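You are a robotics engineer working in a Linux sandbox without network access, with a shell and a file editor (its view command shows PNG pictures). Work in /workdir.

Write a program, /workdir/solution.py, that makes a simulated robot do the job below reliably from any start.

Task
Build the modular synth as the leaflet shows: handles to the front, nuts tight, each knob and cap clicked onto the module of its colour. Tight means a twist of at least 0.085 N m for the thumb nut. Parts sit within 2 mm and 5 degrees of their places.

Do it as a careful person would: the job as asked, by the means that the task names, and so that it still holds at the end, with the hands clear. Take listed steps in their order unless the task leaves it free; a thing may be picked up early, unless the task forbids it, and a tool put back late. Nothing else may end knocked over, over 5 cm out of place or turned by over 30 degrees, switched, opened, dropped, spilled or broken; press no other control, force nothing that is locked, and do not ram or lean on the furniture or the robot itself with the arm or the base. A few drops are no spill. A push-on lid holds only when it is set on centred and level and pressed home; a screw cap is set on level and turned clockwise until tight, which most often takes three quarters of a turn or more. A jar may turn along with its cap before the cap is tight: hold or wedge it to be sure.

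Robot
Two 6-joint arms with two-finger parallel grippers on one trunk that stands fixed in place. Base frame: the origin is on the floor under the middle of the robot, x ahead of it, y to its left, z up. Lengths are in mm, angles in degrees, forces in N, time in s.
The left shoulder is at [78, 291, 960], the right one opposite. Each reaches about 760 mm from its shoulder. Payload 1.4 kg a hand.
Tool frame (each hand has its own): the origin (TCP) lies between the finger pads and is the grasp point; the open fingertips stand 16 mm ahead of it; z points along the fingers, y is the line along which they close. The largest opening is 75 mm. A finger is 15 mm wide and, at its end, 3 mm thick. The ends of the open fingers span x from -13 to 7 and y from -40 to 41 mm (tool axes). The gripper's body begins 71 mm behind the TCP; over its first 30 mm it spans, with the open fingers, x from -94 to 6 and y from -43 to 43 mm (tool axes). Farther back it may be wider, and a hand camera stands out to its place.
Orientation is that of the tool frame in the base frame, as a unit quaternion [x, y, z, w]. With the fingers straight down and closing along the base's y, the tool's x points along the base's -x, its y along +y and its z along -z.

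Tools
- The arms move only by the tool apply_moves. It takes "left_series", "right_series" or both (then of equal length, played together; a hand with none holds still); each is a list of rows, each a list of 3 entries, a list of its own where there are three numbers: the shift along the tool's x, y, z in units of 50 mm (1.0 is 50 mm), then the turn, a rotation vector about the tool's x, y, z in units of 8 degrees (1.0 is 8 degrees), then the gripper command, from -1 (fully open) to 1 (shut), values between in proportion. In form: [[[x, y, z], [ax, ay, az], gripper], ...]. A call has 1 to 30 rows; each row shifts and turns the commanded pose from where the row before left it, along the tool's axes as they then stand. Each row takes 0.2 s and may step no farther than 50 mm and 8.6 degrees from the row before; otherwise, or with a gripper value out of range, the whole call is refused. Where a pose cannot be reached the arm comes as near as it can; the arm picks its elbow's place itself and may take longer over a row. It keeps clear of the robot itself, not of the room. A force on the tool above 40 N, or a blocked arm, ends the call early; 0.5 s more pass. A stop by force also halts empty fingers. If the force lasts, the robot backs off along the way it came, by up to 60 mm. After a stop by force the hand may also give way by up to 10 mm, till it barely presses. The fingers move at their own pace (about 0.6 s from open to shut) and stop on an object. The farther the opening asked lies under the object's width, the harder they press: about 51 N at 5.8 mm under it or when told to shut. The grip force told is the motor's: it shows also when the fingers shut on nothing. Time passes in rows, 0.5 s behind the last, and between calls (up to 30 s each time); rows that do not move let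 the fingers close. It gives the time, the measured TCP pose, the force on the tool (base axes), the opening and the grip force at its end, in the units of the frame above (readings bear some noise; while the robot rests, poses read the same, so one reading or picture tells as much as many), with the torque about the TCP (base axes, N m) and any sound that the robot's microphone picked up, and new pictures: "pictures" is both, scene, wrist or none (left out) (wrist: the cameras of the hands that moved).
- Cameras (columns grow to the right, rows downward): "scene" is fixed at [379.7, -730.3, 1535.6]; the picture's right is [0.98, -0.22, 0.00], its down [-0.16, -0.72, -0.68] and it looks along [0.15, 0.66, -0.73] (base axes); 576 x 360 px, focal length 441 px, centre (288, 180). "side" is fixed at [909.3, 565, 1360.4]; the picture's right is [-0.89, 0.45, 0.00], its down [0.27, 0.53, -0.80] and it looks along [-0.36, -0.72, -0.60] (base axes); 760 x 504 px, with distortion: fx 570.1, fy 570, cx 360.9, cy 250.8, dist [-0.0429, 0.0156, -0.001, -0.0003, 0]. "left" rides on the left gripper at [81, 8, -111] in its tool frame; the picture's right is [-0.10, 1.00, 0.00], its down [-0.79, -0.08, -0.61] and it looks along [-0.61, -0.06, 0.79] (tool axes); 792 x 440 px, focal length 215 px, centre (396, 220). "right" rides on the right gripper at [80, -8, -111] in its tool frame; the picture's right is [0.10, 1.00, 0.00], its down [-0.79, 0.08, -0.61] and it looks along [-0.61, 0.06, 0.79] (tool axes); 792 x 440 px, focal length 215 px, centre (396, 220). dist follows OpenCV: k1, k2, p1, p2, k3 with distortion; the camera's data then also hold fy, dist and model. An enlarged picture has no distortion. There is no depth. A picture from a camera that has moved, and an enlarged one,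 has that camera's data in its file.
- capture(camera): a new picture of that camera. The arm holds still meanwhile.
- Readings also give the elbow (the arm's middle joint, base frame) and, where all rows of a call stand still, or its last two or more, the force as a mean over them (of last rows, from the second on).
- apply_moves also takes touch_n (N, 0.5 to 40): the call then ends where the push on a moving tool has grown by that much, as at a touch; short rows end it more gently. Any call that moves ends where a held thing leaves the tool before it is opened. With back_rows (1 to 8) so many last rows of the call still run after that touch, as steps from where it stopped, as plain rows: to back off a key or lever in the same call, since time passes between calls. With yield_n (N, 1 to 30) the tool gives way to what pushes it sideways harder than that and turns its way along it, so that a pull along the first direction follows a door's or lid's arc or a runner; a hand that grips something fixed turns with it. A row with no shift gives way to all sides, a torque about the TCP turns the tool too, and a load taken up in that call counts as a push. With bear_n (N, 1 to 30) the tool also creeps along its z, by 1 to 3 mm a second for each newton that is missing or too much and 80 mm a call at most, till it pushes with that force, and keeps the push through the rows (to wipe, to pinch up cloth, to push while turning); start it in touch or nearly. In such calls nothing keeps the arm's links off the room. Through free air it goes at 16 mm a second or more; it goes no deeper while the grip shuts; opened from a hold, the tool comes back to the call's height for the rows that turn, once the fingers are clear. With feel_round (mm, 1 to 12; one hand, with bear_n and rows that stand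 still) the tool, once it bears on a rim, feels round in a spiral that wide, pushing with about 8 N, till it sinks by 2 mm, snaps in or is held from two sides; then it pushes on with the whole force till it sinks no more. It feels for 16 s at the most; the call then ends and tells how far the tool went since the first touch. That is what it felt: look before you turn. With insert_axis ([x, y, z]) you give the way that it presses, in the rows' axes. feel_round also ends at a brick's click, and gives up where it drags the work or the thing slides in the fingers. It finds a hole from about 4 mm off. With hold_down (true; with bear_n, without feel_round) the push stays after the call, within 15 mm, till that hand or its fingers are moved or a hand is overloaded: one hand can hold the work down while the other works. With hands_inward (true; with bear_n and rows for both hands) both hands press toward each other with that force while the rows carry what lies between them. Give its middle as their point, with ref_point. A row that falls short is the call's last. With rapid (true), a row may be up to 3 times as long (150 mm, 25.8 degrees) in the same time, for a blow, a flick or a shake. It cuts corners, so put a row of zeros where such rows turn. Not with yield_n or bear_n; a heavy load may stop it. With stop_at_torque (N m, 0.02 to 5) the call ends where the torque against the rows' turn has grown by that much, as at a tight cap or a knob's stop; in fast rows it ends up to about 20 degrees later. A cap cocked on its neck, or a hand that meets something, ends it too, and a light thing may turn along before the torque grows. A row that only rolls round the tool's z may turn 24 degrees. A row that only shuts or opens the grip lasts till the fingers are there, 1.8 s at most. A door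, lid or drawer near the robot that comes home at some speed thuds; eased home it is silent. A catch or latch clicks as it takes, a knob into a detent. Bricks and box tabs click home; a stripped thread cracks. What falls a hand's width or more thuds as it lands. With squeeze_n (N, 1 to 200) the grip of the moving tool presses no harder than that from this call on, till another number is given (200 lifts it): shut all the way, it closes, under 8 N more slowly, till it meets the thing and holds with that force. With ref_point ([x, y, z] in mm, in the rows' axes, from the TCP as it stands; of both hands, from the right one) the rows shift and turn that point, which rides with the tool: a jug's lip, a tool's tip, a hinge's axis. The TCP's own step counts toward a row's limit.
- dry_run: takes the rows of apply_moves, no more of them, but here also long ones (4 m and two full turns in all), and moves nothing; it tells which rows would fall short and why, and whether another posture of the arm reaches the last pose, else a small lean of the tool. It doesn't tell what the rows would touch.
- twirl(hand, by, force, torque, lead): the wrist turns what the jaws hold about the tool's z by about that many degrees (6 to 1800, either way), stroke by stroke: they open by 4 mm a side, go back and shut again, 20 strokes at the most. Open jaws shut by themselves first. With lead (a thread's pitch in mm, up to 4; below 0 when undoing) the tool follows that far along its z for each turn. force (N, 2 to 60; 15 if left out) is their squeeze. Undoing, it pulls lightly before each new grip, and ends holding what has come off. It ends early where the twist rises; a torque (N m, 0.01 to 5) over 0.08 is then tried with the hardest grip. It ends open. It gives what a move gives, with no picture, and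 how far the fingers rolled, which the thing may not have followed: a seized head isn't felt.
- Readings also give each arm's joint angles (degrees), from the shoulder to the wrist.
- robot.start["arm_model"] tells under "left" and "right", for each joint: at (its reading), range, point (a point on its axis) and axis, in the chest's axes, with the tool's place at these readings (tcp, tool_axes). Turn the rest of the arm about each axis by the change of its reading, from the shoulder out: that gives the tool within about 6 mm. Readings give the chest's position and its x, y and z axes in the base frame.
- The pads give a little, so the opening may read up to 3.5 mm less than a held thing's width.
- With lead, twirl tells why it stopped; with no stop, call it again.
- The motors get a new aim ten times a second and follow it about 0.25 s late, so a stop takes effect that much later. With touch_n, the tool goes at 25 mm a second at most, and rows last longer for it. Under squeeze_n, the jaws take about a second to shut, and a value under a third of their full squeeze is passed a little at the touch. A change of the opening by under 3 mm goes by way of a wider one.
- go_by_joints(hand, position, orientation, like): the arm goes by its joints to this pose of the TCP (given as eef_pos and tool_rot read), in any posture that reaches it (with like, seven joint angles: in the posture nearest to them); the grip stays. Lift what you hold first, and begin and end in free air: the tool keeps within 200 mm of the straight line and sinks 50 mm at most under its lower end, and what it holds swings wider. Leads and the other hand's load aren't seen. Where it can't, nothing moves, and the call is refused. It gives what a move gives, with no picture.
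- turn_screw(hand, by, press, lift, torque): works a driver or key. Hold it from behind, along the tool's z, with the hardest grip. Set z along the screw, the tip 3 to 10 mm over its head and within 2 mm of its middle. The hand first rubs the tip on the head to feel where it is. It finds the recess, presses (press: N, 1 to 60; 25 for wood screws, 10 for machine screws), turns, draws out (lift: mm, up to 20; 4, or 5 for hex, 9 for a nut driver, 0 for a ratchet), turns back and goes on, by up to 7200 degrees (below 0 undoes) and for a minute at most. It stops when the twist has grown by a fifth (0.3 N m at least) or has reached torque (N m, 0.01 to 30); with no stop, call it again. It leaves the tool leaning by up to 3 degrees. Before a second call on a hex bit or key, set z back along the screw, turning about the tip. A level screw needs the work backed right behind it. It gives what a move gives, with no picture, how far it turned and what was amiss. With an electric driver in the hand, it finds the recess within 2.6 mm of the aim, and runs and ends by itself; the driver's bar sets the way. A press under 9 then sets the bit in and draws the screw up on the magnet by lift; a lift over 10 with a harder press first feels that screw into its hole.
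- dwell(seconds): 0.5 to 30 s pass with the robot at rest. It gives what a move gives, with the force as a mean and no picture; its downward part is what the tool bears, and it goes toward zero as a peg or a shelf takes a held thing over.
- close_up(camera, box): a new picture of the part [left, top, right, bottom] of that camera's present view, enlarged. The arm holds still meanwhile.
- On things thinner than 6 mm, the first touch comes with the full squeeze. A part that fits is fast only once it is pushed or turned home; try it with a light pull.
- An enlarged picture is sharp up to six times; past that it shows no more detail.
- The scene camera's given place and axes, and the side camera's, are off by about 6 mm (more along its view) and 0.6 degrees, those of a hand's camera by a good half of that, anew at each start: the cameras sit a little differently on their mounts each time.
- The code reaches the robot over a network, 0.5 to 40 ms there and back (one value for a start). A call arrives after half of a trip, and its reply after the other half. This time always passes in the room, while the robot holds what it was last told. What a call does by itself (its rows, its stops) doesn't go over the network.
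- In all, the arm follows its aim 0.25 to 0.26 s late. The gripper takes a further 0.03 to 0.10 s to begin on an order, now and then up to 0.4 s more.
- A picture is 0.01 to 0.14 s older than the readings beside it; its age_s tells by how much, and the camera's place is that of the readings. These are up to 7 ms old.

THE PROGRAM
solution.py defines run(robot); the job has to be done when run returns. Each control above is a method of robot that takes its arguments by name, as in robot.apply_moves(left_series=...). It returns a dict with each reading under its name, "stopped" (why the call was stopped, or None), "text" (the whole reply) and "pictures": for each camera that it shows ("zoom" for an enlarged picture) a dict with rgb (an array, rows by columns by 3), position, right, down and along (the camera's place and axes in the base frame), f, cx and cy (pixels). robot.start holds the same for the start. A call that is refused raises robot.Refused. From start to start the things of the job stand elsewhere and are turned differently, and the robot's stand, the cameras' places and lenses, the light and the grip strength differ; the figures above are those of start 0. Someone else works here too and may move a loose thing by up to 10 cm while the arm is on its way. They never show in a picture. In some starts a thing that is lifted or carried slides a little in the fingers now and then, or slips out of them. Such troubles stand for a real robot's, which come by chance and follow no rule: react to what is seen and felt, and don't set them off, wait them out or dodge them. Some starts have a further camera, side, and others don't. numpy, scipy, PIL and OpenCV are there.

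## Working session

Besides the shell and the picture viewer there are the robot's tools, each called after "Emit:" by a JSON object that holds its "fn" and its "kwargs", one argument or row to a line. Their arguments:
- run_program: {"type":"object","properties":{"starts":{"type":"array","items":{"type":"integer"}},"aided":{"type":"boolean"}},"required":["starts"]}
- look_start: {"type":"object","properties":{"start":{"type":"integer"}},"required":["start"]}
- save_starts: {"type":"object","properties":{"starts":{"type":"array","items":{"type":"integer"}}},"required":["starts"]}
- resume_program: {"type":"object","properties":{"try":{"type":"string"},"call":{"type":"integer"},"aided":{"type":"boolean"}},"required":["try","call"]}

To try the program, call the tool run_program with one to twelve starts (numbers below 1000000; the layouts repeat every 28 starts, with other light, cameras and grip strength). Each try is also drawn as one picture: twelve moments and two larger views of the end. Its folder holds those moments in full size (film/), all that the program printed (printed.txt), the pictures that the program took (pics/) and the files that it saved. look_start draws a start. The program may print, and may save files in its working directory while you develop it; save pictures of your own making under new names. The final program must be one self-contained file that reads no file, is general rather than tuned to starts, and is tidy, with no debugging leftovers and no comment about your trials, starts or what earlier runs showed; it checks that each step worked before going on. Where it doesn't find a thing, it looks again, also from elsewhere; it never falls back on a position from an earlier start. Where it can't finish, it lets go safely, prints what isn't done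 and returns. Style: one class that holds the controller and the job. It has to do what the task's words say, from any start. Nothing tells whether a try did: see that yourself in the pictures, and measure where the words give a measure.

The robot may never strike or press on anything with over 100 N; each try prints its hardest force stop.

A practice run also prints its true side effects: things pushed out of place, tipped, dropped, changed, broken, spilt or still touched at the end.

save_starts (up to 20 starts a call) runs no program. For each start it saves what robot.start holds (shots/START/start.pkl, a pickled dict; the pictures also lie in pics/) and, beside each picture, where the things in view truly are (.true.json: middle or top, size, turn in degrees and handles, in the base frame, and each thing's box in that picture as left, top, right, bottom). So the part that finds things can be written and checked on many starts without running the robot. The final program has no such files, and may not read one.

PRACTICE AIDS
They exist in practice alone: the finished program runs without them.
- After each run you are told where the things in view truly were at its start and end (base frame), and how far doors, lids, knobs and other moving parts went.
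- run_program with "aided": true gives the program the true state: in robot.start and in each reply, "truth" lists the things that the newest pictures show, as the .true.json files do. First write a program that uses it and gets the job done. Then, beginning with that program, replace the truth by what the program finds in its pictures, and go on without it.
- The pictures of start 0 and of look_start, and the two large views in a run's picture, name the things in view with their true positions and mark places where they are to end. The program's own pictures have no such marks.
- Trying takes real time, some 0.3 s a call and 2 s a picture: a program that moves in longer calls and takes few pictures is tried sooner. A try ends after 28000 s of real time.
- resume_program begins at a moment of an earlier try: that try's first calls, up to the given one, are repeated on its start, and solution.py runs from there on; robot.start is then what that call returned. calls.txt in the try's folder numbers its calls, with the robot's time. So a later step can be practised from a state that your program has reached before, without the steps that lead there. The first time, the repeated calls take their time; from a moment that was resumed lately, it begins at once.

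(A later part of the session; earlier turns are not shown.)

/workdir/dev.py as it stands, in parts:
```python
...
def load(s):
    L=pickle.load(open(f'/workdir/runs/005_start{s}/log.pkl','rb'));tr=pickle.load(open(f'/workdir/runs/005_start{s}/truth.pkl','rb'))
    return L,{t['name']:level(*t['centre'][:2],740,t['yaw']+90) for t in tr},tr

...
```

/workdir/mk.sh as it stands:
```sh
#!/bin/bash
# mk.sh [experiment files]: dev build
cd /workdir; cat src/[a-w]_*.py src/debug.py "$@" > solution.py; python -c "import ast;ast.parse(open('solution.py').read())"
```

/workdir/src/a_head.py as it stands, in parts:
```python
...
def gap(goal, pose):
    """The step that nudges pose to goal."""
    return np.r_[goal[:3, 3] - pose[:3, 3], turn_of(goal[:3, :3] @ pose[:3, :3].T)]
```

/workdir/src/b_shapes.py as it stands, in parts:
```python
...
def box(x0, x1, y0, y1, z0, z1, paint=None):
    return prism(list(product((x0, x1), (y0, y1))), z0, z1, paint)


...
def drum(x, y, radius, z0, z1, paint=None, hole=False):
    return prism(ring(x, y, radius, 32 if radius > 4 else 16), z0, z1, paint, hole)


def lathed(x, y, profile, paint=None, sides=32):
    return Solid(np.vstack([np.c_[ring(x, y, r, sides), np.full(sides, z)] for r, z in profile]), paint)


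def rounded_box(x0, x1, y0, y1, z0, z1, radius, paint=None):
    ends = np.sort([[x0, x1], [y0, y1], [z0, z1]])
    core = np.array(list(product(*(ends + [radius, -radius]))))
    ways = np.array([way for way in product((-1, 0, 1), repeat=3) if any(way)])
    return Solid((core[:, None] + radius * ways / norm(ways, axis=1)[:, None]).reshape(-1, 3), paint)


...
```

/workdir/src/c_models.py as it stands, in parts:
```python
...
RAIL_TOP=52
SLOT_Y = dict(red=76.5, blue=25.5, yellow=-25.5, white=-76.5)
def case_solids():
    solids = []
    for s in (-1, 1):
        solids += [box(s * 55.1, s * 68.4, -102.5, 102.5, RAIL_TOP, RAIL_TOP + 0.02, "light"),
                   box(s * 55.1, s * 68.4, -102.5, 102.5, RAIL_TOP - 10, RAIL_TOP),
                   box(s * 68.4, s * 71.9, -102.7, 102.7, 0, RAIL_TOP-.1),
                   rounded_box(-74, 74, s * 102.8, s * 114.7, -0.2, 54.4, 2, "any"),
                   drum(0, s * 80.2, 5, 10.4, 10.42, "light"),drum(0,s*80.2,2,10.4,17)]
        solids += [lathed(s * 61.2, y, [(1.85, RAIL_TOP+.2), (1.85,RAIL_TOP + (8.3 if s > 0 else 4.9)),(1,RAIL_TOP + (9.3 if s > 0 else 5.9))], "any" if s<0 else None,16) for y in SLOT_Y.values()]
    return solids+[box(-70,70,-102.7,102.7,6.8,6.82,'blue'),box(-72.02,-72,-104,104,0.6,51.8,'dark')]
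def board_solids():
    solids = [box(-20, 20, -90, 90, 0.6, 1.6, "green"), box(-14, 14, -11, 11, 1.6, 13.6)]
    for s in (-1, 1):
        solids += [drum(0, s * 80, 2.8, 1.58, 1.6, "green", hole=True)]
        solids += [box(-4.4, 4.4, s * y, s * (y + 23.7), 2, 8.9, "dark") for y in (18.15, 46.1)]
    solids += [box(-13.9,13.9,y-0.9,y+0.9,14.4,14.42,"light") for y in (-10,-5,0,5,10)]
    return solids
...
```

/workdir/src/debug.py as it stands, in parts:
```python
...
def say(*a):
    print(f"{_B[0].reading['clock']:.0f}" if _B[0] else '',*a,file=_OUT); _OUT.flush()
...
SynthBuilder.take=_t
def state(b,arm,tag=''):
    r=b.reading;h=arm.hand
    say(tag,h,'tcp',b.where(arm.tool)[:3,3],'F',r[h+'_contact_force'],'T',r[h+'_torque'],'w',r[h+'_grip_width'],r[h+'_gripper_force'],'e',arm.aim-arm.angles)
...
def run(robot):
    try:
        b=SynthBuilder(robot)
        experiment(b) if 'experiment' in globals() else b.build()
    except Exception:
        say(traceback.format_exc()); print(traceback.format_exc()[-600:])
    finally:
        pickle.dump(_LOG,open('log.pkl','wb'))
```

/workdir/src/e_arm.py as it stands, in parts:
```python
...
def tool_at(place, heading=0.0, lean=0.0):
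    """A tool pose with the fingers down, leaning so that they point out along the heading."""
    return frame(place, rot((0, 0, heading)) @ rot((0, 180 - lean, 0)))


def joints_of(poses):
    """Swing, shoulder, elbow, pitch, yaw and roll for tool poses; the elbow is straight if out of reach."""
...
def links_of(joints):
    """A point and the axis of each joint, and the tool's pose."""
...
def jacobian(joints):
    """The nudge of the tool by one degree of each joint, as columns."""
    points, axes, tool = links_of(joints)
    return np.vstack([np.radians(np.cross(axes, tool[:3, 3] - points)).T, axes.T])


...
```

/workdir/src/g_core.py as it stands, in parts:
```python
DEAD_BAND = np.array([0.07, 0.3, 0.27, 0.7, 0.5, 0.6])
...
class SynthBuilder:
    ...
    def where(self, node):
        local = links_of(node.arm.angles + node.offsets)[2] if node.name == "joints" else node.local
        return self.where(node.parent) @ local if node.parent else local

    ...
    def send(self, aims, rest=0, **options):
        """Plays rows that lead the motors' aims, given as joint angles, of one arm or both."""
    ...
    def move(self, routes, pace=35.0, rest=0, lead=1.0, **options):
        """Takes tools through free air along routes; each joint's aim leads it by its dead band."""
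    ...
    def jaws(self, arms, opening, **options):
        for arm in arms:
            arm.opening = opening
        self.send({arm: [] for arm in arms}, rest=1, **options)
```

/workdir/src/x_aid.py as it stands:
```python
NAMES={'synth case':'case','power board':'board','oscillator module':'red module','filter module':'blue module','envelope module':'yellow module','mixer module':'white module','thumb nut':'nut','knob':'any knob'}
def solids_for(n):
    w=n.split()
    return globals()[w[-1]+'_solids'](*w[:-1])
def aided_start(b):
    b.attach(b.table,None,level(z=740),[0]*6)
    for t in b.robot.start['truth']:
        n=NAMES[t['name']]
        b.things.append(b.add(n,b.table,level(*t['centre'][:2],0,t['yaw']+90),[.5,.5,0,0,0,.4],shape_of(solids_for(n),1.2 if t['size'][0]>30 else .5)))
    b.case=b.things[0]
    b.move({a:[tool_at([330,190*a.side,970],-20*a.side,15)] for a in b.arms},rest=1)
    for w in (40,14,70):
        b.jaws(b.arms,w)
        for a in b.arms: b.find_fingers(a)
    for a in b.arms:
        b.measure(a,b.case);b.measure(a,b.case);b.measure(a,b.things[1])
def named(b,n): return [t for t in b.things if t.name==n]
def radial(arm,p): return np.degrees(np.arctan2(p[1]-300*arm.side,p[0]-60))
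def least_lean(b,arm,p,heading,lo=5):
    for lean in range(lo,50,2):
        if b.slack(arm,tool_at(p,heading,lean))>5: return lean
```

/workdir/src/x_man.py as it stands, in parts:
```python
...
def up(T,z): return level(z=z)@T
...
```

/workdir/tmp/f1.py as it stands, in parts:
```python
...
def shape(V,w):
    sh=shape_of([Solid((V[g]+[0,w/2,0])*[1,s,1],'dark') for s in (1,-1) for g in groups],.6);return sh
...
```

View /workdir/start0/pics/000_side.png

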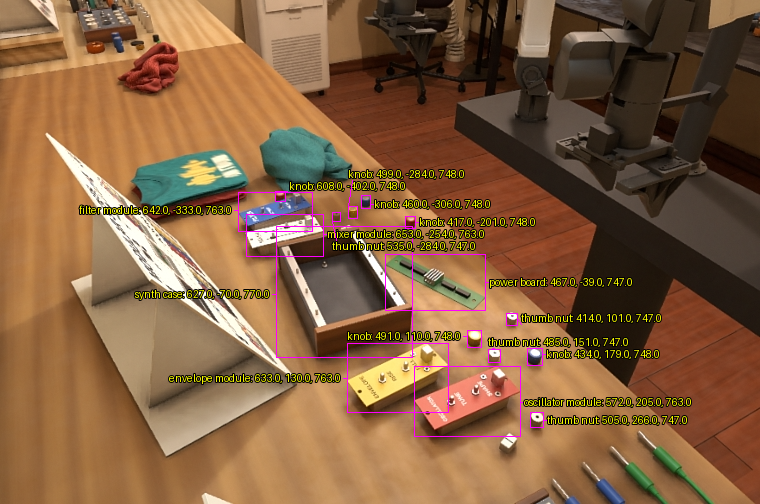

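```bash
cd /workdir && ls runs runs/010* && cut -c1-200 runs/010*/o.txt | head -150
```

```text
runs:
001_start0
003_start0
004_start2
005_start0
005_start2
005_start5
005_start7
005_start8
005_start9
006_start0
007_start0
007_start2
007_start5
008_start0
009_start2
010_start2

runs/010_start2:
calls.txt
film
film.png
log.pkl
o.txt
pics
printed.txt
solution.py
4   #0 left fingers share 0.74 seen 267 sur 2.3 d [-5.5  5.1  4.2 -0.  -0.   0.2]
4   #1 right fingers share 0.78 seen 278 sur 0.8 d [ 2.  -0.5  0.1 -0.1 -0.2 -0. ]
5   #2 left fingers share 0.71 seen 303 sur 1.4 d [-0.1  0.1  0.2 -0.  -0.1 -0.1]
5   #3 right fingers share 0.83 seen 316 sur 2.5 d [ 0.6  0.2 -0.4 -0.  -0.   0. ]
7   #4 left fingers share 0.80 seen 187 sur 1.5 d [-0.2  0.1  0.1 -0.   0.1  0.1]
7   #5 right fingers share 0.84 seen 211 sur 1.5 d [-0.2 -0.1  0.1  0.   0.1 -0. ]
7   #6 left case share 0.89 seen 980 sur 1.5 d [ -8.1  12.3 -13.5   2.2   2.   -0.9]
7   #7 left case share 0.89 seen 1002 sur 0.2 d [ 0. -0. -0.  0.  0.  0.]
7   #8 left board share 0.94 seen 1010 sur 2.0 d [-0.7  0.6  0.  -0.1  0.   0.3]
7   #9 right case share 0.85 seen 744 sur 1.4 d [-13.1  -4.8 -10.2  -1.5   1.7   1.8]
7   #10 right case share 0.85 seen 753 sur 0.2 d [-0.  0. -0. -0.  0.  0.]
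7   #11 right board share 0.86 seen 655 sur 4.5 d [ 0.6 -0.4 -0.9  0.1 -0.2  0.1]
12   #12 left case share 0.85 seen 2116 sur 2.4 d [ 0.4 -2.3  3.3 -0.2 -0.4 -0.2]
17   #13 left case share 0.85 seen 2283 sur 3.1 d [-0.3 -1.7 -0.4  0.2 -0.1 -0.2]
22   #14 left board share 0.92 seen 894 sur 3.0 d [-1.6  0.3  1.  -0.   0.4 -0.1]
24   #15 left board share 0.95 seen 825 sur 3.1 d [-0.4  0.3 -0.7  0.1  0.2 -0.1]
31 settle -1
31 pre left tcp [322.73  55.22 760.56] F [-1.2, 2.1, 30.2] T [-0.24, 0.08, 0.05] w 40.2 0.0 e [-0.16  1.29  0.67 -3.95  0.64  0.85]
32 shut left tcp [323.31  54.61 760.49] F [-1.9, 2.1, 30.3] T [-0.08, -0.03, 0.05] w 20.9 58.7 e [-0.08  1.34  0.56 -3.61  0.43  0.68]
32   #16 left board share 0.86 seen 1861 sur 7.0 d [-0.   1.9 -3.6  0.7  0.6  0.2]
33 lifted left tcp [326.85  51.99 773.31] F [-0.3, -0.9, -3.1] T [-0.06, 0.02, -0.01] w 20.9 59.0 e [-0.08 -0.37 -0.19  0.39  0.5   0.31]
33   #17 left board share 0.80 seen 674 sur 0.8 d [ 0.3 -0.1 -0.4  0.1  0.3 -0. ]
33 in hand [-2.14  0.06  3.91 -0.12 -0.86 -0.08]
36   #18 left case share 0.70 seen 2004 sur 3.0 d [ 0.3 -0.7  2.1 -0.  -0.1 -0.2]
36   #19 left board share 0.69 seen 582 sur 0.7 d [-0.   0.   0.2 -0.1 -0.4 -0.1]
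39   #20 left case share 0.70 seen 2140 sur 5.7 d [-0.6 -0.1 -0.9 -0.   0.   0.1]
45 settle -1
45 off [ 3.4 -1.1  8.8 -0.2 -0.3 -0. ] F [-5.1, 3.2, 3.7] T [-0.13, -0.06, -0.02] w 20.9
46 off [ 3.3 -1.1  8.2 -0.2 -0.5 -0. ] F [4.4, -3.2, 9.9] T [0.22, -0.09, 0.04] w 20.9
48 off [ 2.6 -0.6  6.5 -0.1 -0.7 -0. ] F [-0.9, -0.2, 18.2] T [-0.14, -0.09, -0.06] w 20.9
49 off [ 2.6 -0.2  6.1 -0.2 -0.8  0.1] F [0.2, 0.3, 23.7] T [0.14, -0.1, 0.04] w 20.9
51 off [ 2.1 -1.2  5.5 -0.2 -0.5 -0. ] F [-2.7, 2.3, 24.6] T [0.05, -0.05, -0.01] w 20.9
53   #21 left board share 0.84 seen 1686 sur 12.7 d [ 3.5 -1.3  7.5  1.4 11.2  0.1]
55   #22 left case share 0.51 seen 1599 sur 7.3 d [ 2.2  0.2  2.7 -0.2 -0.5  0.3]
55   #23 left board share 0.13 seen 121 sur 7.8 d [ 1.8 -0.3  1.4 -0.  -0.   0. ]
55 off [ 2.2 -0.7  6.4  0.  11.3  0.1] F [1.1, 0.0, -3.1] T [0.02, -0.04, -0.02] w 30.3
60   #24 left red module share 0.77 seen 369 sur 3.3 d [ 0.3  0.6  3.   0.2 -0.2 -0.7]
62   #25 left red module share 0.17 seen 85 sur 8.8 d [ 0.1  2.6 -0.9 -0.  -0.1 -0.2]
77 settle -1
77 pre left tcp [502.84 324.69 791.04] F [0.1, -0.3, 25.2] T [-0.31, -0.59, 0.01] w 30.4 0.1 e [ 0.04  1.5   1.63  5.33  1.36 -0.35]
78 shut left tcp [494.68 325.85 785.55] F [1.3, 0.0, 19.1] T [-0.18, -0.34, -0.03] w 21.3 58.1 e [-0.04  1.07  1.24  4.32  1.09 -0.14]
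78   #26 left red module share 0.64 seen 294 sur 14.2 d [-6.4  0.2 -3.6 -0.2  0.8 -1.5]
80 lifted left tcp [481.63 325.52 791.87] F [1.2, -0.4, -3.2] T [-0.07, -0.06, 0.03] w 21.3 58.1 e [ 0.14 -0.53  0.29  1.2   0.6  -0.07]
80   #27 left red module share 0.63 seen 308 sur 6.6 d [-1.6 -0.  -3.1  0.1  0.5 -0.1]
80 in hand [14.13 -1.28  4.15  0.13 -2.85  1.42]
83   #28 left case share 0.76 seen 2100 sur 2.8 d [-0.   1.  -1.6  0.  -0.  -0. ]
83   #29 left red module share 0.17 seen 84 sur 7.3 d [-0.7  1.   0.5 -2.1 -3.7 -2. ]
86   #30 left case share 0.75 seen 2034 sur 3.8 d [-1.3  0.1  0.6  0.   0.2 -0. ]
93 settle -1
93 off [-0.5  0.  12.5  0.   0.1 -0. ] F [5.5, -2.2, -0.6] T [0.05, 0.02, 0.03] w 21.1
94 off [-2.   0.2  5.9  0.1  0.3 -0. ] F [-5.6, 3.5, -0.2] T [0.05, 0.03, 0.0] w 21.1
95 off [-1.8  1.3  4.7  0.1  0.2  0.1] F [1.7, -0.9, 0.0] T [0.05, 0.05, -0.02] w 21.1
96 off [-0.7  0.6  2.1  0.   0.2  0.1] F [-6.0, 1.5, 0.1] T [0.09, 0.02, 0.06] w 21.1
97 off [-1.6  1.  -1.3  0.1  0.4  0.1] F [-0.4, -0.4, 1.2] T [0.07, 0.04, 0.02] w 21.1
98 off [-1.6  1.1 -2.3  0.5  0.  -0.1] F [-0.3, -0.7, 6.1] T [0.16, 0.07, 0.03] w 21.0
100   #31 left red module share 0.21 seen 88 sur 3.0 d [ 0.1 -0.3  4.3 -2.1 -0.3  0. ]
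102   #32 left case share 0.63 seen 1932 sur 4.9 d [ 1.8 -1.3  1.2 -0.3 -0.5 -0.2]
102   #33 left red module share 0.17 seen 76 sur 4.8 d [ 0.2 -1.3  8.4 -0.   1.5  0.1]
102 off [0. 0. 0. 0. 0. 0.] F [0.8, 0.6, -3.3] T [0.01, -0.03, -0.01] w 25.9
104   #34 left any knob share 0.96 seen 214 sur 1.0 d [-0.5  0.4  0.5 -0.   0.   0. ]
107   #35 left any knob share 0.87 seen 223 sur 1.1 d [ 0.4 -0.1 -0.3 -0.1  0.1  0. ]
108 settle 1
108 pre left tcp [401.77 214.5  757.94] F [-1.2, 0.0, -1.3] T [0.04, 0.03, 0.07] w 37.0 0.0 e [ 0.07 -0.14 -0.15 -0.44 -0.05 -0.25]
108 shut left tcp [402.77 214.51 758.18] F [0.4, -0.9, 0.5] T [0.09, 0.06, 0.03] w 18.0 59.2 e [ 0.05 -0.12 -0.13 -0.25 -0.11 -0.33]
108   #36 left any knob share 0.92 seen 164 sur 3.1 d [1.4 0.4 0.7 0.6 0.6 0.3]
110 lifted left tcp [401.85 214.3  777.29] F [0.4, 0.7, -2.2] T [0.01, -0.06, 0.01] w 18.0 59.3 e [ 0.04 -0.29 -0.32  0.8   0.19 -0.28]
110   #37 left any knob share 0.95 seen 170 sur 0.6 d [ 0.3 -0.1 -0.2 -0.2  0.1  0.3]
110 in hand [-0.71  0.06 -1.37 -0.27 -0.96 -0.6 ]
113   #38 left red module share 0.13 seen 165 sur 5.6 d [ 5.5 -1.6  1.1  3.5  1.5 -0.6]
113   #39 left any knob share 0.93 seen 166 sur 0.2 d [-0.  -0.  -0.  -0.1  0.   0.2]
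115   #40 left red module share 0.14 seen 164 sur 2.6 d [ 1.5  0.8  2.8  1.7 -0.5 -0.2]
118 settle 3
118 off [ 0.5 -0.1 13.5  0.1  0.  -0.1] F [4.7, -2.8, -0.5] T [0.05, 0.0, -0.01] w 18.0
120   #41 right case share 0.75 seen 1429 sur 3.7 d [-0.3  4.7  3.4  0.7 -0.4 -0. ]
120   #42 right red module share 0.14 seen 50 sur 6.5 d [-7.2 -0.5 -4.9 -0.3 -1.  -0.8]
121 off [ 0.3  0.5 11.6 -0.1 -0.  -0. ] F [5.3, -1.8, 0.7] T [0.05, 0.06, -0.03] w 18.0
121   #43 pic z11
123 off [ 2.2  0.1  7.9 -0.  -0.6 -0.1] F [-6.3, 3.1, 1.1] T [-0.03, -0.02, -0.03] w 18.0
123   #44 pic z8
124 off [-2.3 -0.9  2.9 -0.2  0.4 -0.2] F [-4.2, 2.0, 1.0] T [-0.07, -0.03, -0.07] w 18.0
124   #45 pic z5
125 off [ 0.3 -0.   2.2  0.2 -0.1 -0. ] F [-3.6, 1.0, 1.0] T [0.0, 0.05, -0.09] w 18.0
125   #46 pic z2
126 off [-2.1  0.  -2.3  0.   0.1 -0. ] F [1.3, -0.2, 1.5] T [0.02, 0.06, -0.03] w 18.0
126   #47 pic z0
127 F 4
127 off [-3.6  0.4 -7.4 -0.1  0.6  0.1] F [-7.0, 2.9, 1.0] T [0.02, -0.03, -0.07] w 18.0
128 F 8
128 off [ -6.8  -0.9 -12.9  -0.1   1.5   0.3] F [-4.9, 1.4, 1.6] T [0.0, -0.07, -0.03] w 18.0
129 F 12
129 off [-10.1  -1.7 -19.1  -0.3   2.3   0.4] F [-3.5, 1.9, 0.7] T [0.03, 0.01, -0.06] w 18.0
130 F 16
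130 off [-12.9  -1.8 -23.7  -0.6   3.1   0.3] F [-6.4, 2.6, 1.6] T [0.04, -0.02, -0.01] w 18.0
131 F 20
131 off [-16.4  -2.2 -28.4  -0.6   3.8   0.3] F [0.0, 0.2, 2.1] T [0.05, 0.04, -0.01] w 18.0
132 F 25
132 off [-18.7  -3.  -34.7  -0.7   4.2   0.3] F [0.2, 0.0, 2.2] T [0.06, 0.05, -0.03] w 18.0
132   #48 pic pressed
134   #49 left any knob share 0.35 seen 84 sur 8.1 d [ -6.2 -10.2   1.9  -1.1   3.8  -2.1]
135   #50 left red module share 0.18 seen 110 sur 6.6 d [ 2.5  5.  -8.5  0.6  0.1 -4.5]
135   #51 left any knob share 0.19 seen 31 sur 4.3 d [ 4.3 -0.1  8.4 -0.2  2.9  0.1]
135 off [0. 0. 0. 0. 0. 0.] F [1.6, -0.5, -2.6] T [-0.08, 0.0, 0.05] w 30.9
135   #52 pic free
139   #53 left nut share 0.96 seen 220 sur 0.7 d [-0.4  0.5 -0.2  0.   0.   0. ]
141   #54 left nut share 0.97 seen 247 sur 1.7 d [-0.1 -0.7 -0.2  0.   0.  -0. ]
143 settle 2
143 pre left tcp [336.55 340.3  758.16] F [0.2, 1.2, -2.7] T [0.02, -0.03, -0.01] w 31.6 0.0 e [-0.11 -0.48  0.38  0.22  0.04  0.45]
144 shut left tcp [335.25 340.4  758.53] F [1.9, 0.9, 0.7] T [0.02, -0.03, -0.02] w 13.6 58.7 e [-0.15 -0.27  0.2   0.07  0.03  0.5 ]
144   #55 left nut share 0.98 seen 149 sur 1.2 d [ 0.3  0.3  0.5 -0.  -0.1  0.1]
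145 lifted left tcp [336.65 341.13 779.58] F [0.4, -0.5, -3.9] T [0.04, -0.05, 0.02] w 13.6 58.6 e [-0.03 -0.37  0.12  0.61 -0.03  0.27]
145   #56 left nut share 0.95 seen 144 sur 0.3 d [ 0.2  0.  -0.1  0.  -0.1  0.1]
145 in hand [-2.42  0.02 -0.78 -0.07  0.36 -0.19]
149   #57 left case share 0.35 seen 292 sur 3.0 d [ 2.5 -2.8  0.  -0.1 -0.  -1.1]
149   #58 left nut share 0.90 seen 137 sur 0.2 d [-0. -0. -0. -0. -0.  0.]
151   #59 left case share 0.78 seen 650 sur 6.5 d [-1.6 -0.1 -2.1  0.9  0.4  0.1]
160 settle -1
160 off [ 2.6  5.   8.9  1.1 -0.5 -1.7] F [-1.9, 7.5, 1.2] T [-0.75, 0.22, -0.63] w 13.6
161 off [ 2.4  4.6  7.6  1.1 -0.3 -1.7] F [2.3, 7.2, 7.1] T [-0.8, 0.33, -0.64] w 13.6
161   #60 pic z8
162 off [ 2.2  4.1  7.2  0.8 -0.3 -1.6] F [-8.3, 12.4, 4.8] T [-0.91, 0.25, -0.69] w 13.6
162   #61 pic z5
164 off [ 1.9  4.7  5.7  0.8 -0.6 -1.5] F [2.7, 5.9, 15.0] T [-0.88, 0.32, -0.52] w 13.6
164   #62 pic z2
165 off [ 1.6  3.4  5.3  0.7 -0.8 -0.6] F [0.3, 3.9, 13.7] T [-0.35, -0.03, -0.34] w 13.6
165   #63 pic z0
167 off [  3.7   1.2   5.7   0.3  -1.3 -18.1] F [-0.3, 2.4, 9.5] T [0.05, 0.01, 0.08] w 13.6
168 off [  4.   -2.1   5.2   0.3  -1.8 -37.5] F [4.1, 0.4, 11.0] T [0.05, -0.01, 0.07] w 13.6
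169 off [  3.7  -4.4   4.8  -0.3  -1.1 -57.4] F [-6.1, 3.1, 10.5] T [0.06, -0.07, 0.07] w 13.6
171 off [  1.   -7.9   0.1  -0.9  -0.8 -77.4] F [-7.4, 3.1, 3.7] T [0.04, -0.1, 0.09] w 13.5
172 off [  0.8  -7.8  -0.1  -1.1  -1.1 -97.5] F [-6.7, 2.8, 3.8] T [0.02, -0.07, 0.04] w 13.5
174 off [   0.    -9.5    0.4   -0.8   -1.7 -118.3] F [4.6, -1.8, 9.1] T [0.01, -0.08, 0.07] w 13.5
174   #64 pic turned
176   #65 left nut share 0.87 seen 223 sur 10.5 d [ 5.9 -8.9  2.3  0.1 -0.1 -0.1]
178   #66 left case share 0.41 seen 693 sur 9.7 d [ 6.4  0.9 -2.  -0.7 -0.5  0.4]
178   #67 left nut share 0.88 seen 191 sur 4.5 d [-2.6 -1.1 -1.5 -0.   0.1  0.4]
178 off [-0.3 -5.2  1.4  0.2 -0.1  0. ] F [6.0, 1.5, -11.7] T [0.46, 0.17, 0.21] w 25.3
178   #68 pic free
178 True /workdir/runs/010_start2 <run_path>
```

```bash
cd /workdir && python - <<'E'
import re
s=open('src/c_models.py').read()
a=s.index('def case_solids');b=s.index('def board_solids')
s=s[:a]+'''def case_solids():
    solids = [box(-70, 70, -102.7, 102.7, 6.98, 7, "blue"), box(-70, 70, -104, 104, 4, 6.3), box(-71.7, -71.68, -104, 104, 0.7, 51.8, "any")]
    for s in (-1, 1):
        top = RAIL_TOP + (9.4 if s > 0 else 6.15)
        solids += [box(s * 54.93, s * 67.9, -102.6, 102.6, RAIL_TOP, RAIL_TOP + 0.02, "light"),
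                   box(s * 55.4, s * 68, -103, 103, 44, 51.6), box(s * 68, s * 71.3, -103, 103, 4, 51.3),
                   rounded_box(-74.1, 74.1, s * 102.8, s * 114.6, 0.1, 54.65, 2, "any"),
                   drum(0, s * 80.2, 4.92, 10.8, 10.82, "any"), drum(0, s * 80.2, 2, 11, 17.4)]
        solids += [lathed(s * 61.25, y, [(1.8, RAIL_TOP + 0.2), (1.8, top - 1), (1, top)], "any" if s < 0 else None, 16)
                   for y in SLOT_Y.values()]
    return solids
'''+s[b:]
open('src/c_models.py','w').write(s)
s=open('src/debug.py').read()
s=s.replace("def state(b,arm","""_send=SynthBuilder.send;_CALLS=[];_TAG=['']
def _s(self,aims,*a,**k):
    r=_send(self,aims,*a,**k)
    for arm in aims:
        h=arm.hand;R=self.reading
        _CALLS.append(dict(t=R['clock'],tag=_TAG[0],hand=h,aim=arm.aim.copy(),q=arm.angles.copy(),sag=arm.sag.copy(),w=np.r_[R[h+'_contact_force'],R[h+'_torque']],width=R[h+'_grip_width'],stopped=r,tool=self.where(arm.tool)))
    return r
SynthBuilder.send=_s
def state(b,arm""").replace("pickle.dump(_LOG,open('log.pkl','wb'))","pickle.dump(_LOG,open('log.pkl','wb'));pickle.dump(_CALLS,open('calls.pkl','wb'))")
open('src/debug.py','w').write(s)
E
python - <<'E'
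import json,glob
for s in (2,):
    seen={}
    for f in glob.glob(f'/workdir/shots/{s}/**/*.true.json',recursive=True):
        d=json.load(open(f))
        for t in (d if isinstance(d,list) else d['things']): seen[(t['name'],tuple(t['centre']))]=t
    for k,t in seen.items(): print(k,t['yaw'])
E
cat > tmp/x3.py <<'E'
def experiment(b):
    aided_start(b);L,R=b.arms
    b.jaws(b.arms,0)
    P=np.array([b.where(t)[:2,3] for t in b.things]);S=np.array([t.shape.size for t in b.things])
    for arm,xs,lean in ((R,(300,380),5),(R,(450,560),30),(L,(300,380),20)):
        c=max(product(range(*xs,10),arm.side*np.arange(100,480,10)),key=lambda p:min(70,(norm(P-p,axis=1)-S).min())-abs(p[1])*.01)
        hd=radial(arm,c)+15;say(c)
        G=tool_at([*c,775],hd,lean);_TAG[0]='go'
        b.move({arm:[up(G,120),G]},rest=1)
        _TAG[0]='micro'
        a0=links_of(arm.aim)[2]
        for k in range(1,31):
            b.send({arm:[joints_of(up(a0,-.4*k))]})
        _TAG[0]='press'
        a0=links_of(arm.aim)[2]
        for k in range(1,16):
            b.send({arm:[joints_of(up(a0,-2*k))]})
            if b.reading[arm.hand+'_contact_force'][2]>22: break
        a=arm.aim.copy();_TAG[0]='wiggle'
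        for j,d in enumerate((.6,.5,.5,4,4,6)):
            for s in (1,-1,0):
                b.send({arm:[(arm.aim+a+s*d*np.eye(6)[j])/2,a+s*d*np.eye(6)[j]]})
        _TAG[0]='go'
        b.move({arm:[up(G,200)]},pace=20)
E
./mk.sh src/x_aid.py src/x_man.py tmp/x3.py
```

```text
('synth case', (475.0, 42.0, 770.0)) -97.0
('power board', (326.0, 52.0, 747.0)) -106.0
('oscillator module', (535.0, 327.0, 763.0)) -88.0
('filter module', (510.0, -260.0, 763.0)) -86.0
('envelope module', (500.0, 237.0, 763.0)) 86.0
('mixer module', (537.0, -162.0, 763.0)) -66.0
('thumb nut', (336.0, -140.0, 747.0)) 125.0
('thumb nut', (339.0, 340.0, 747.0)) 122.0
('thumb nut', (334.0, 178.0, 747.0)) 95.0
('thumb nut', (280.0, 204.0, 747.0)) 122.0
('knob', (383.0, -176.0, 748.0)) -108.0
('knob', (433.0, -161.0, 748.0)) -62.0
('knob', (334.0, -90.0, 748.0)) -74.0
('knob', (340.0, 216.0, 748.0)) 128.0
('knob', (403.0, 214.0, 748.0)) -110.0
('knob', (406.0, -119.0, 748.0)) -69.0
```

Emit:
{"fn": "run_program", "kwargs": {
  "starts": [2],
  "aided": true
}}

```text
start 2: the program ran to its end; ended at 162 s after 186 calls; force stops 0; side effects: none; picture: runs/011_start2/film.png
truly, at the start (base frame, mm): synth case middle [475.0, 42.0, 770.0], turned -97.0 degrees; power board middle [326.0, 52.0, 747.0], turned -106.0 degrees; oscillator module middle [535.0, 327.0, 763.0], turned -88.0 degrees; filter module middle [510.0, -260.0, 763.0], turned -86.0 degrees; envelope module middle [500.0, 237.0, 763.0], turned 86.0 degrees; mixer module middle [537.0, -162.0, 763.0], turned -66.0 degrees; thumb nut middle [336.0, -140.0, 747.0], turned 125.0 degrees; thumb nut middle [339.0, 340.0, 747.0], turned 122.0 degrees; thumb nut middle [334.0, 178.0, 747.0], turned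 95.0 degrees; thumb nut middle [280.0, 204.0, 747.0], turned 122.0 degrees; knob middle [383.0, -176.0, 748.0], turned -108.0 degrees; knob middle [433.0, -161.0, 748.0], turned -62.0 degrees; knob middle [334.0, -90.0, 748.0], turned -74.0 degrees; knob middle [340.0, 216.0, 748.0], turned 128.0 degrees; knob middle [403.0, 214.0, 748.0], turned -110.0 degrees; knob middle [406.0, -119.0, 748.0], turned -69.0 degrees
truly, at the end (base frame, mm): synth case middle [475.0, 42.0, 770.0], turned -97.0 degrees; power board middle [326.0, 52.0, 747.0], turned -106.0 degrees; oscillator module middle [535.0, 327.0, 763.0], turned -88.0 degrees; filter module middle [510.0, -260.0, 763.0], turned -86.0 degrees; envelope module middle [500.0, 237.0, 763.0], turned 86.0 degrees; mixer module middle [537.0, -162.0, 763.0], turned -66.0 degrees; thumb nut middle [336.0, -140.0, 747.0], turned 125.0 degrees; thumb nut middle [339.0, 340.0, 747.0], turned 122.0 degrees; thumb nut middle [334.0, 178.0, 747.0], turned 95.0 degrees; thumb nut middle [280.0, 204.0, 747.0], turned 122.0 degrees; knob middle [383.0, -176.0, 748.0], turned -108.0 degrees; knob middle [433.0, -161.0, 748.0], turned -62.0 degrees; knob middle [334.0, -90.0, 748.0], turned -74.0 degrees; knob middle [340.0, 216.0, 748.0], turned 128.0 degrees; knob middle [403.0, 214.0, 748.0], turned -110.0 degrees; knob middle [406.0, -119.0, 748.0], turned -69.0 degrees
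```

```bash
cd /workdir && cat > tmp/s1.py <<'E'
exec(open('dev.py').read())
C=pickle.load(open('runs/011_start2/calls.pkl','rb'))
def tau(c):
    J=jacobian(c['q'])*np.array([.18/np.pi]*3+[1]*3)[:,None]
    return J.T@c['w']
D=[c for c in C if c['tag'] in('press','wiggle','micro')]
E=np.array([c['aim']-c['q'] for c in D]);T=np.array([tau(c) for c in D])
for j in range(6):
    A=np.c_[T[:,j],np.ones(len(D))];x=np.linalg.lstsq(A,E[:,j],rcond=None)[0]
    A2=np.c_[E[:,j],np.ones(len(D))];x2=np.linalg.lstsq(A2,T[:,j],rcond=None)[0]
    print(j,'K',57.3/x[0],57.3*x2[0],'off',x[1],'res deg',(A@x-E[:,j]).std())
print('micro')
M=[c for c in C if c['tag']=='micro']
for k in (0,30):
  for c in M[k:k+30:1]:
    print(gap(links_of(c['q'])[2],links_of(M[k]['q'])[2])[:3].round(1),(c['aim']-c['q']).round(2),tau(c).round(2)) if k==30 or True else 0
  break
for c in [c for c in C if c['tag']=='press']: print(c['tool'][:3,3].round(1),c['w'][:3],(c['aim']-c['q']).round(2))
E
python tmp/s1.py
```

```text
0 K 21450.067990926942 0.4643930962467285 off -0.08149768176634753 res deg 0.1399676908089941
1 K -528.4079511716142 -432.9941233514916 off 0.06249350821502003 res deg 0.14008447121755918
2 K -434.7260104449988 -260.8753604116172 off 0.24609795417062466 res deg 0.16356235639751715
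3 K -17.17177429364323 -12.57859684798922 off 0.34553193791435527 res deg 1.1552230293494452
4 K -18.887026790010612 -8.415362164305844 off 0.14543562452876102 res deg 0.5365488377577162
5 K -9.849336050440247 -4.436108522632395 off 0.14236232419793163 res deg 0.36522910915739865
micro
[0. 0. 0.] [ 0.23  0.18  0.01 -0.54  0.31  0.36] [-0.14 -0.42 -0.41 -0.08 -0.11 -0.05]
[-0.1 -0.   0. ] [ 0.22  0.27  0.01 -0.63  0.31  0.37] [-0.04 -0.58 -0.99 -0.43 -0.05 -0.05]
[-0.2  0.2 -0.4] [ 0.18  0.27  0.   -0.63  0.31  0.42] [-0.02  0.15  1.2   0.94 -0.05 -0.08]
[-0.   0.2 -0.7] [ 0.2   0.26  0.05 -0.67  0.31  0.4 ] [ 0.07  0.05  0.98  0.84  0.03 -0.08]
[ 0.4 -0.  -1.9] [ 0.26  0.07  0.09 -0.51  0.3   0.33] [ 0.03  0.05  0.99  0.81  0.03 -0.07]
[ 0.6  0.4 -2. ] [ 0.19  0.07  0.18 -0.61  0.3   0.3 ] [-0.14 -0.35 -0.18  0.13 -0.1  -0.01]
[ 0.6  0.4 -2. ] [ 0.19  0.15  0.2  -0.71  0.3   0.3 ] [ 0.23 -0.29 -0.19  0.07  0.13 -0.04]
[ 0.6  0.5 -2. ] [ 0.17  0.22  0.23 -0.8   0.31  0.32] [ 0.03 -0.05  0.55  0.52 -0.03 -0.05]
[ 0.1  1.2 -3.6] [-0.01  0.03  0.12 -0.5   0.31  0.39] [-0.02  0.56  1.62  1.03 -0.01 -0.08]
[ 0.6  1.2 -3.8] [ 0.02  0.08  0.12 -0.44  0.32  0.36] [ 0.17 -0.33 -0.08  0.14  0.05 -0.06]
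[ 0.6  1.2 -3.8] [ 0.02  0.16  0.14 -0.54  0.32  0.36] [ 0.04 -0.51 -0.63 -0.17  0.    0.02]
[ 0.7  1.2 -4.6] [ 0.03  0.07  0.15 -0.45  0.32  0.35] [-0.21 -0.65 -0.32  0.17 -0.16 -0.  ]
[ 0.2  1.1 -5.4] [ 0.01  0.07 -0.   -0.31  0.32  0.37] [ 0.   -0.41 -0.15  0.15 -0.02 -0.08]
[ 0.4  1.2 -5.5] [ 0.01  0.09  0.07 -0.4   0.32  0.37] [ 0.09 -0.64 -0.57 -0.07  0.02 -0.02]
[ 0.3  1.1 -5.5] [ 0.02  0.19  0.06 -0.48  0.32  0.36] [-0.13 -0.36  0.08  0.31 -0.12 -0.  ]
[ 0.3  1.1 -5.6] [ 0.02  0.24  0.07 -0.55  0.32  0.36] [ 0.01 -0.25  0.23  0.36 -0.03 -0.06]
[ 0.3  1.1 -5.6] [ 0.02  0.32  0.09 -0.65  0.32  0.36] [ 0.02 -0.4  -0.16  0.16  0.02 -0.06]
[ 0.1  1.1 -7.2] [ 0.01 -0.05  0.23 -0.64  0.31  0.37] [-0.18  0.26  1.16  0.85 -0.1  -0.07]
[ 0.3  1.1 -7.4] [ 0.02  0.05  0.16 -0.56  0.31  0.36] [ 0.07 -0.17  0.61  0.64 -0.01 -0.08]
[ 0.4  1.2 -7.4] [ 0.01  0.1   0.21 -0.67  0.31  0.37] [-0.06 -0.19  0.52  0.56 -0.05 -0.06]
[ 0.3  1.1 -8.2] [ 0.02  0.05  0.16 -0.56  0.31  0.36] [-0.14 -0.51 -0.34  0.08 -0.12 -0.01]
[ 0.3  1.2 -8.2] [ 0.    0.12  0.19 -0.66  0.31  0.38] [ 0.12 -0.17  0.6   0.62  0.06 -0.06]
[ 0.3  1.2 -8.2] [ 0.    0.19  0.21 -0.75  0.31  0.38] [-0.07 -0.08  0.48  0.47 -0.07 -0.03]
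[ 0.6  1.3 -9.5] [ 0.01 -0.03  0.25 -0.57  0.31  0.37] [-0.13  0.21  1.16  0.84 -0.1  -0.07]
[ 0.9  1.4 -9.6] [ 0.01  0.07  0.22 -0.53  0.32  0.37] [-0.04 -0.29 -0.17  0.08 -0.03 -0.06]
[  0.9   1.6 -10.7] [-0.03 -0.08  0.21 -0.37  0.32  0.41] [-0.23 -0.07  0.47  0.45 -0.17  0.01]
[  1.    1.6 -10.8] [-0.02 -0.03  0.24 -0.45  0.32  0.4 ] [-0.04 -0.18  0.57  0.6  -0.05 -0.05]
[  1.    1.6 -10.8] [-0.02  0.04  0.26 -0.54  0.32  0.4 ] [ 0.02 -0.5  -0.06  0.27 -0.03 -0.02]
[  1.    1.6 -10.8] [-0.02  0.04  0.4  -0.79  0.31  0.4 ] [-0.09 -0.28  0.32  0.47 -0.13 -0.06]
[  1.1   1.7 -11.4] [-0.03 -0.02  0.42 -0.75  0.31  0.41] [ 0.04 -0.18  0.27  0.37  0.02 -0.09]
[ 299.9 -209.3  759.8] [ 0.5 -0.3  2. ] [-0.   -0.06  0.43 -0.72  0.31  0.38]
[ 299.3 -209.3  757.9] [0.4 0.  2.6] [-0.05  0.04  0.29 -0.68  0.31  0.43]
[ 298.8 -209.4  756. ] [ 0.3 -1.   4.1] [-0.09  0.14  0.15 -0.65  0.31  0.32]
[ 298.7 -209.5  755.7] [-2.2 -1.8 11.4] [-0.06  0.49  0.19 -1.03  0.31  0.44]
[ 298.6 -209.7  755. ] [-1.2  0.  19. ] [-0.02  0.71  0.31 -1.49  0.31  0.4 ]
[ 298.3 -210.1  754.6] [ 1.   0.6 27.3] [ 0.04  0.76  0.74 -2.43  0.28  0.33]
[ 459.3 -389.9  767.2] [-4.3  0.8 16.3] [-0.15  0.68  0.52  0.95  0.15 -0.34]
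[ 462.7 -389.9  766.4] [-6.9  0.6 19.2] [-0.26  0.62  0.73  1.44  0.19 -0.08]
[ 465.3 -390.9  766. ] [-5.4  0.6 20.1] [-0.15  0.67  0.87  1.82  0.02  0.01]
[ 468.  -390.9  765.6] [-7.5  1.  21.6] [-0.16  0.77  0.83  2.47 -0.18  0.01]
[ 469.9 -391.3  765.4] [-7.3  0.9 21.7] [-0.17  0.94  0.84  2.77 -0.18  0.05]
[ 473.7 -391.9  764.7] [-6.3  0.5 24.4] [-0.16  0.86  0.88  3.76 -0.34  0.03]
[299.1 411.6 760.1] [-1.5  0.1  2.2] [-0.19  0.12  0.26 -0.64  0.22  0.35]
[298.7 411.9 757.6] [-2.  -2.6  2.2] [-0.29 -0.02  0.3  -0.65  0.22  0.34]
[299.1 411.3 755.9] [-4.3 -1.8 12.6] [-0.06 -0.03  0.46 -0.92  0.05  0.23]
[298.5 411.8 755.6] [-2.1 -3.  20.5] [-0.21  0.45  0.44 -1.37  0.08  0.27]
[298.5 411.2 755.1] [-6.3 -3.  29.6] [-0.1   0.85  0.45 -1.8   0.05  0.17]
```

```bash
cd /workdir && cat > tmp/x4.py <<'E'
def experiment(b):
    L,R=b.arms
    b.move({L:[tool_at([430,150,880],-20,12)],R:[tool_at([480,-150,880],10,22)]},rest=1)
    for j in range(6):
        _TAG[0]=f'j{j}'
        for k in range(36):
            b.send({a:[a.aim+(1 if k<20 else -1.6)*max(DEAD_BAND[j],.15)*.2*np.eye(6)[j]] for a in b.arms})
    rng=np.random.default_rng(0)
    base={a:a.aim.copy() for a in b.arms}
    for name,amps in (('dA',[2,-1.8,1.6,-1.45,1.3,-1.15,1,-.85,.7,-.5,0]),('dB',np.repeat([1.6,-1.4,1.25,-1.1,1,-.9,.8,-.7,0],2)),('dC',[3*.9**k*(-1)**k for k in range(20)]+[0])):
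        _TAG[0]=name
        for n in range(12):
            d=rng.normal(size=6)*.25
            b.send({a:[base[a]+d+m*DEAD_BAND for m in amps] for a in b.arms})
E
./mk.sh tmp/x4.py
```

```text
(no output)
```

Emit:
{"fn": "run_program", "kwargs": {
  "starts": [2],
  "aided": true
}}

```text
start 2: the program ran to its end; ended at 249 s after 242 calls; force stops 0; side effects: none; picture: runs/012_start2/film.png
truly, at the start (base frame, mm): synth case middle [475.0, 42.0, 770.0], turned -97.0 degrees; power board middle [326.0, 52.0, 747.0], turned -106.0 degrees; oscillator module middle [535.0, 327.0, 763.0], turned -88.0 degrees; filter module middle [510.0, -260.0, 763.0], turned -86.0 degrees; envelope module middle [500.0, 237.0, 763.0], turned 86.0 degrees; mixer module middle [537.0, -162.0, 763.0], turned -66.0 degrees; thumb nut middle [336.0, -140.0, 747.0], turned 125.0 degrees; thumb nut middle [339.0, 340.0, 747.0], turned 122.0 degrees; thumb nut middle [334.0, 178.0, 747.0], turned 95.0 degrees; thumb nut middle [280.0, 204.0, 747.0], turned 122.0 degrees; knob middle [383.0, -176.0, 748.0], turned -108.0 degrees; knob middle [433.0, -161.0, 748.0], turned -62.0 degrees; knob middle [334.0, -90.0, 748.0], turned -74.0 degrees; knob middle [340.0, 216.0, 748.0], turned 128.0 degrees; knob middle [403.0, 214.0, 748.0], turned -110.0 degrees; knob middle [406.0, -119.0, 748.0], turned -69.0 degrees
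truly, at the end (base frame, mm): synth case middle [475.0, 42.0, 770.0], turned -97.0 degrees; power board middle [326.0, 52.0, 747.0], turned -106.0 degrees; oscillator module middle [535.0, 327.0, 763.0], turned -88.0 degrees; filter module middle [510.0, -260.0, 763.0], turned -86.0 degrees; envelope module middle [500.0, 237.0, 763.0], turned 86.0 degrees; mixer module middle [537.0, -162.0, 763.0], turned -66.0 degrees; thumb nut middle [336.0, -140.0, 747.0], turned 125.0 degrees; thumb nut middle [339.0, 340.0, 747.0], turned 122.0 degrees; thumb nut middle [334.0, 178.0, 747.0], turned 95.0 degrees; thumb nut middle [280.0, 204.0, 747.0], turned 122.0 degrees; knob middle [383.0, -176.0, 748.0], turned -108.0 degrees; knob middle [433.0, -161.0, 748.0], turned -62.0 degrees; knob middle [334.0, -90.0, 748.0], turned -74.0 degrees; knob middle [340.0, 216.0, 748.0], turned 128.0 degrees; knob middle [403.0, 214.0, 748.0], turned -110.0 degrees; knob middle [406.0, -119.0, 748.0], turned -69.0 degrees
se[a]+d+m*DEAD_BAND for m in amps] for a in b.arms})
    ~~~~~~^^^^^^^^^^^^^^^^^^^^^^^^^^^^^^^^^^^^^^^^^^^^^^^^^^^^^^^^^^^
  File "solution.py", line 726, in _s
    r=_send(self,aims,*a,**k)
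  File "solution.py", line 657, in send
    self.take(self.robot.apply_moves(**series, **options))
              ~~~~~~~~~~~~~~~~~~~~~~^^^^^^^^^^^^^^^^^^^^^
           ~~~~~~~~~~~~^^
Refused: row 2 steps farther than a row can; nothing moved
```

```bash
cd /workdir && cat > tmp/s2.py <<'E'
exec(open('dev.py').read())
C=pickle.load(open('runs/012_start2/calls.pkl','rb'))
np.set_printoptions(linewidth=250)
for h in ('left',):
  for j in range(6):
    M=[c for c in C if c['tag']==f'j{j}' and c['hand']==h]
    print(j,'q',np.array([100*(c['q'][j]-M[0]['q'][j]) for c in M]).round().astype(int))
    print('  e',np.array([100*(c['aim'][j]-c['q'][j]) for c in M]).round().astype(int), 'others',np.array([c['q'] for c in M]).std(0))
for h in ('left','right'):
  for n in ('dA','dB','dC'):
    M=[c for c in C if c['tag']==n and c['hand']==h]
    e=np.array([c['aim']-c['q'] for c in M]);g=np.array([gap(links_of(c['aim'])[2],links_of(c['q'])[2]) for c in M])
    print(h,n,e.mean(0),e.std(0),g.std(0))
E
python tmp/s2.py
```

```text
0 q [ 0  6  6 20 32 29 28 33 41 41 41 43 47 55 55 55 66 67 67 75 77 77 77 67 59 62 48 47 43 43 35 27 11 13 13 13]
  e [27 24 27 16  7 12 17 15 10 13 16 17 16 11 14 16  8 11 13  9  2 -3 -7 -2  1 -7  2 -2 -3 -7 -4 -1 10  4 -2 -6] others [0.22 0.16 0.21 0.07 0.03 0.11]
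1 q [ 0  0  0  3  1  1  2  2  2  1 48 48 46 45 47 46 64 63 67 68 80 85 73 90 64 64 75 78 69 71 40 39  4  5  8  6]
  e [-11  -5   0   4  12  18  22  28  34  42   0   7  15  21  26  33  21  27  29  35  14  -2   1 -25  -9 -19 -39 -52 -53 -64 -42 -51 -26 -37 -49 -57] others [0.07 0.31 0.23 0.13 0.04 0.06]
2 q [  0  -1 -13  -8   8  41  58  82  94  37  39  39  74  79  83  83 111 125 126 148 163 139 109  83  79  45  36  36  44  27  28  13  16  15  12 -21]
  e [ 11  18  35  34  24  -3 -15 -34 -40  22  26  31   1   2   3   9 -14 -22 -18 -35 -58 -43 -21  -4  -9  16  17   9  -9   0 -10  -4 -15 -23 -28  -4] others [0.05 0.13 0.48 0.11 0.04 0.05]
3 q [  0 -11 -23 -21 -15  25  38  46  18  28  45  52 112 118 116 118 122 178 179 181 179 187 202 203 188 127 112 117 105  36  29  30   5 -17 -52 -87]
  e [ 17  42  68  79  88  62  63  68 111 115 112 118  72  81  97 109 119  76  90 101  82  51  13 -10 -18  22  14 -13 -24  22   7 -16 -14 -14  -1  11] others [0.06 0.09 0.22 0.8  0.05 0.05]
4 q [  0  -1  -1   2   2   1   3   2   2  34  42  42  41  41  61  61  75  85 111  99 100 100 102 112 111 113  98  98  87  87  87  38  42 -19 -28 -26]
  e [-10   1  11  18  28  39  47  58  68  46  48  58  69  79  69  79  75  75  59  81  64  48  30   4 -11 -29 -30 -46 -51 -67 -83 -50 -70 -25 -32 -50] others [0.08 0.06 0.14 0.13 0.46 0.06]
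5 q [  0   2   2   6   4   4   7  18  18  22  73  87  87  94  94  98  98 157 158 162 160 160 163 166 151 151 147 119 110 109  60  67  30  21  21 -17]
  e [  3  13  25  33  47  59  69  70  82  89  50  48  60  65  77  85  97  50  62  69  53  33  11 -11 -15 -35 -50 -41 -51 -70 -40 -66 -48 -59 -78 -59] others [0.05 0.05 0.13 0.05 0.07 0.61]
left dA [ 0.01  0.07 -0.63  0.61 -0.14 -0.1 ] [0.08 0.08 0.2  0.11 0.16 0.08] [0.9  0.59 0.67 0.18 0.14 0.08]
left dB [-0.01  0.01 -0.73  0.82 -0.    0.09] [0.1  0.15 0.2  0.16 0.05 0.09] [0.66 0.58 0.69 0.06 0.11 0.12]
left dC nan nan nan
right dA [ 0.44  0.24 -0.66  0.13 -0.46 -0.23] [0.08 0.11 0.11 0.16 0.16 0.12] [0.85 0.45 0.74 0.17 0.18 0.13]
right dB [ 0.36  0.15 -0.44  0.1  -0.29 -0.06] [0.06 0.1  0.21 0.1  0.06 0.1 ] [0.81 0.41 0.84 0.08 0.14 0.1 ]
right dC nan nan nan/workdir/tmp/s2.py:13: RuntimeWarning: Mean of empty slice.
  print(h,n,e.mean(0),e.std(0),g.std(0))
numpy/_core/_methods.py:144: RuntimeWarning: invalid value encountered in scalar divide
  ret = ret.dtype.type(ret / rcount)
numpy/_core/_methods.py:222: RuntimeWarning: Degrees of freedom <= 0 for slice
  ret = _var(a, axis=axis, dtype=dtype, out=out, ddof=ddof,
numpy/_core/_methods.py:180: RuntimeWarning: invalid value encountered in divide
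  arrmean = um.true_divide(arrmean, div, out=arrmean,
numpy/_core/_methods.py:214: RuntimeWarning: invalid value encountered in scalar divide
  ret = ret.dtype.type(ret / rcount)
```

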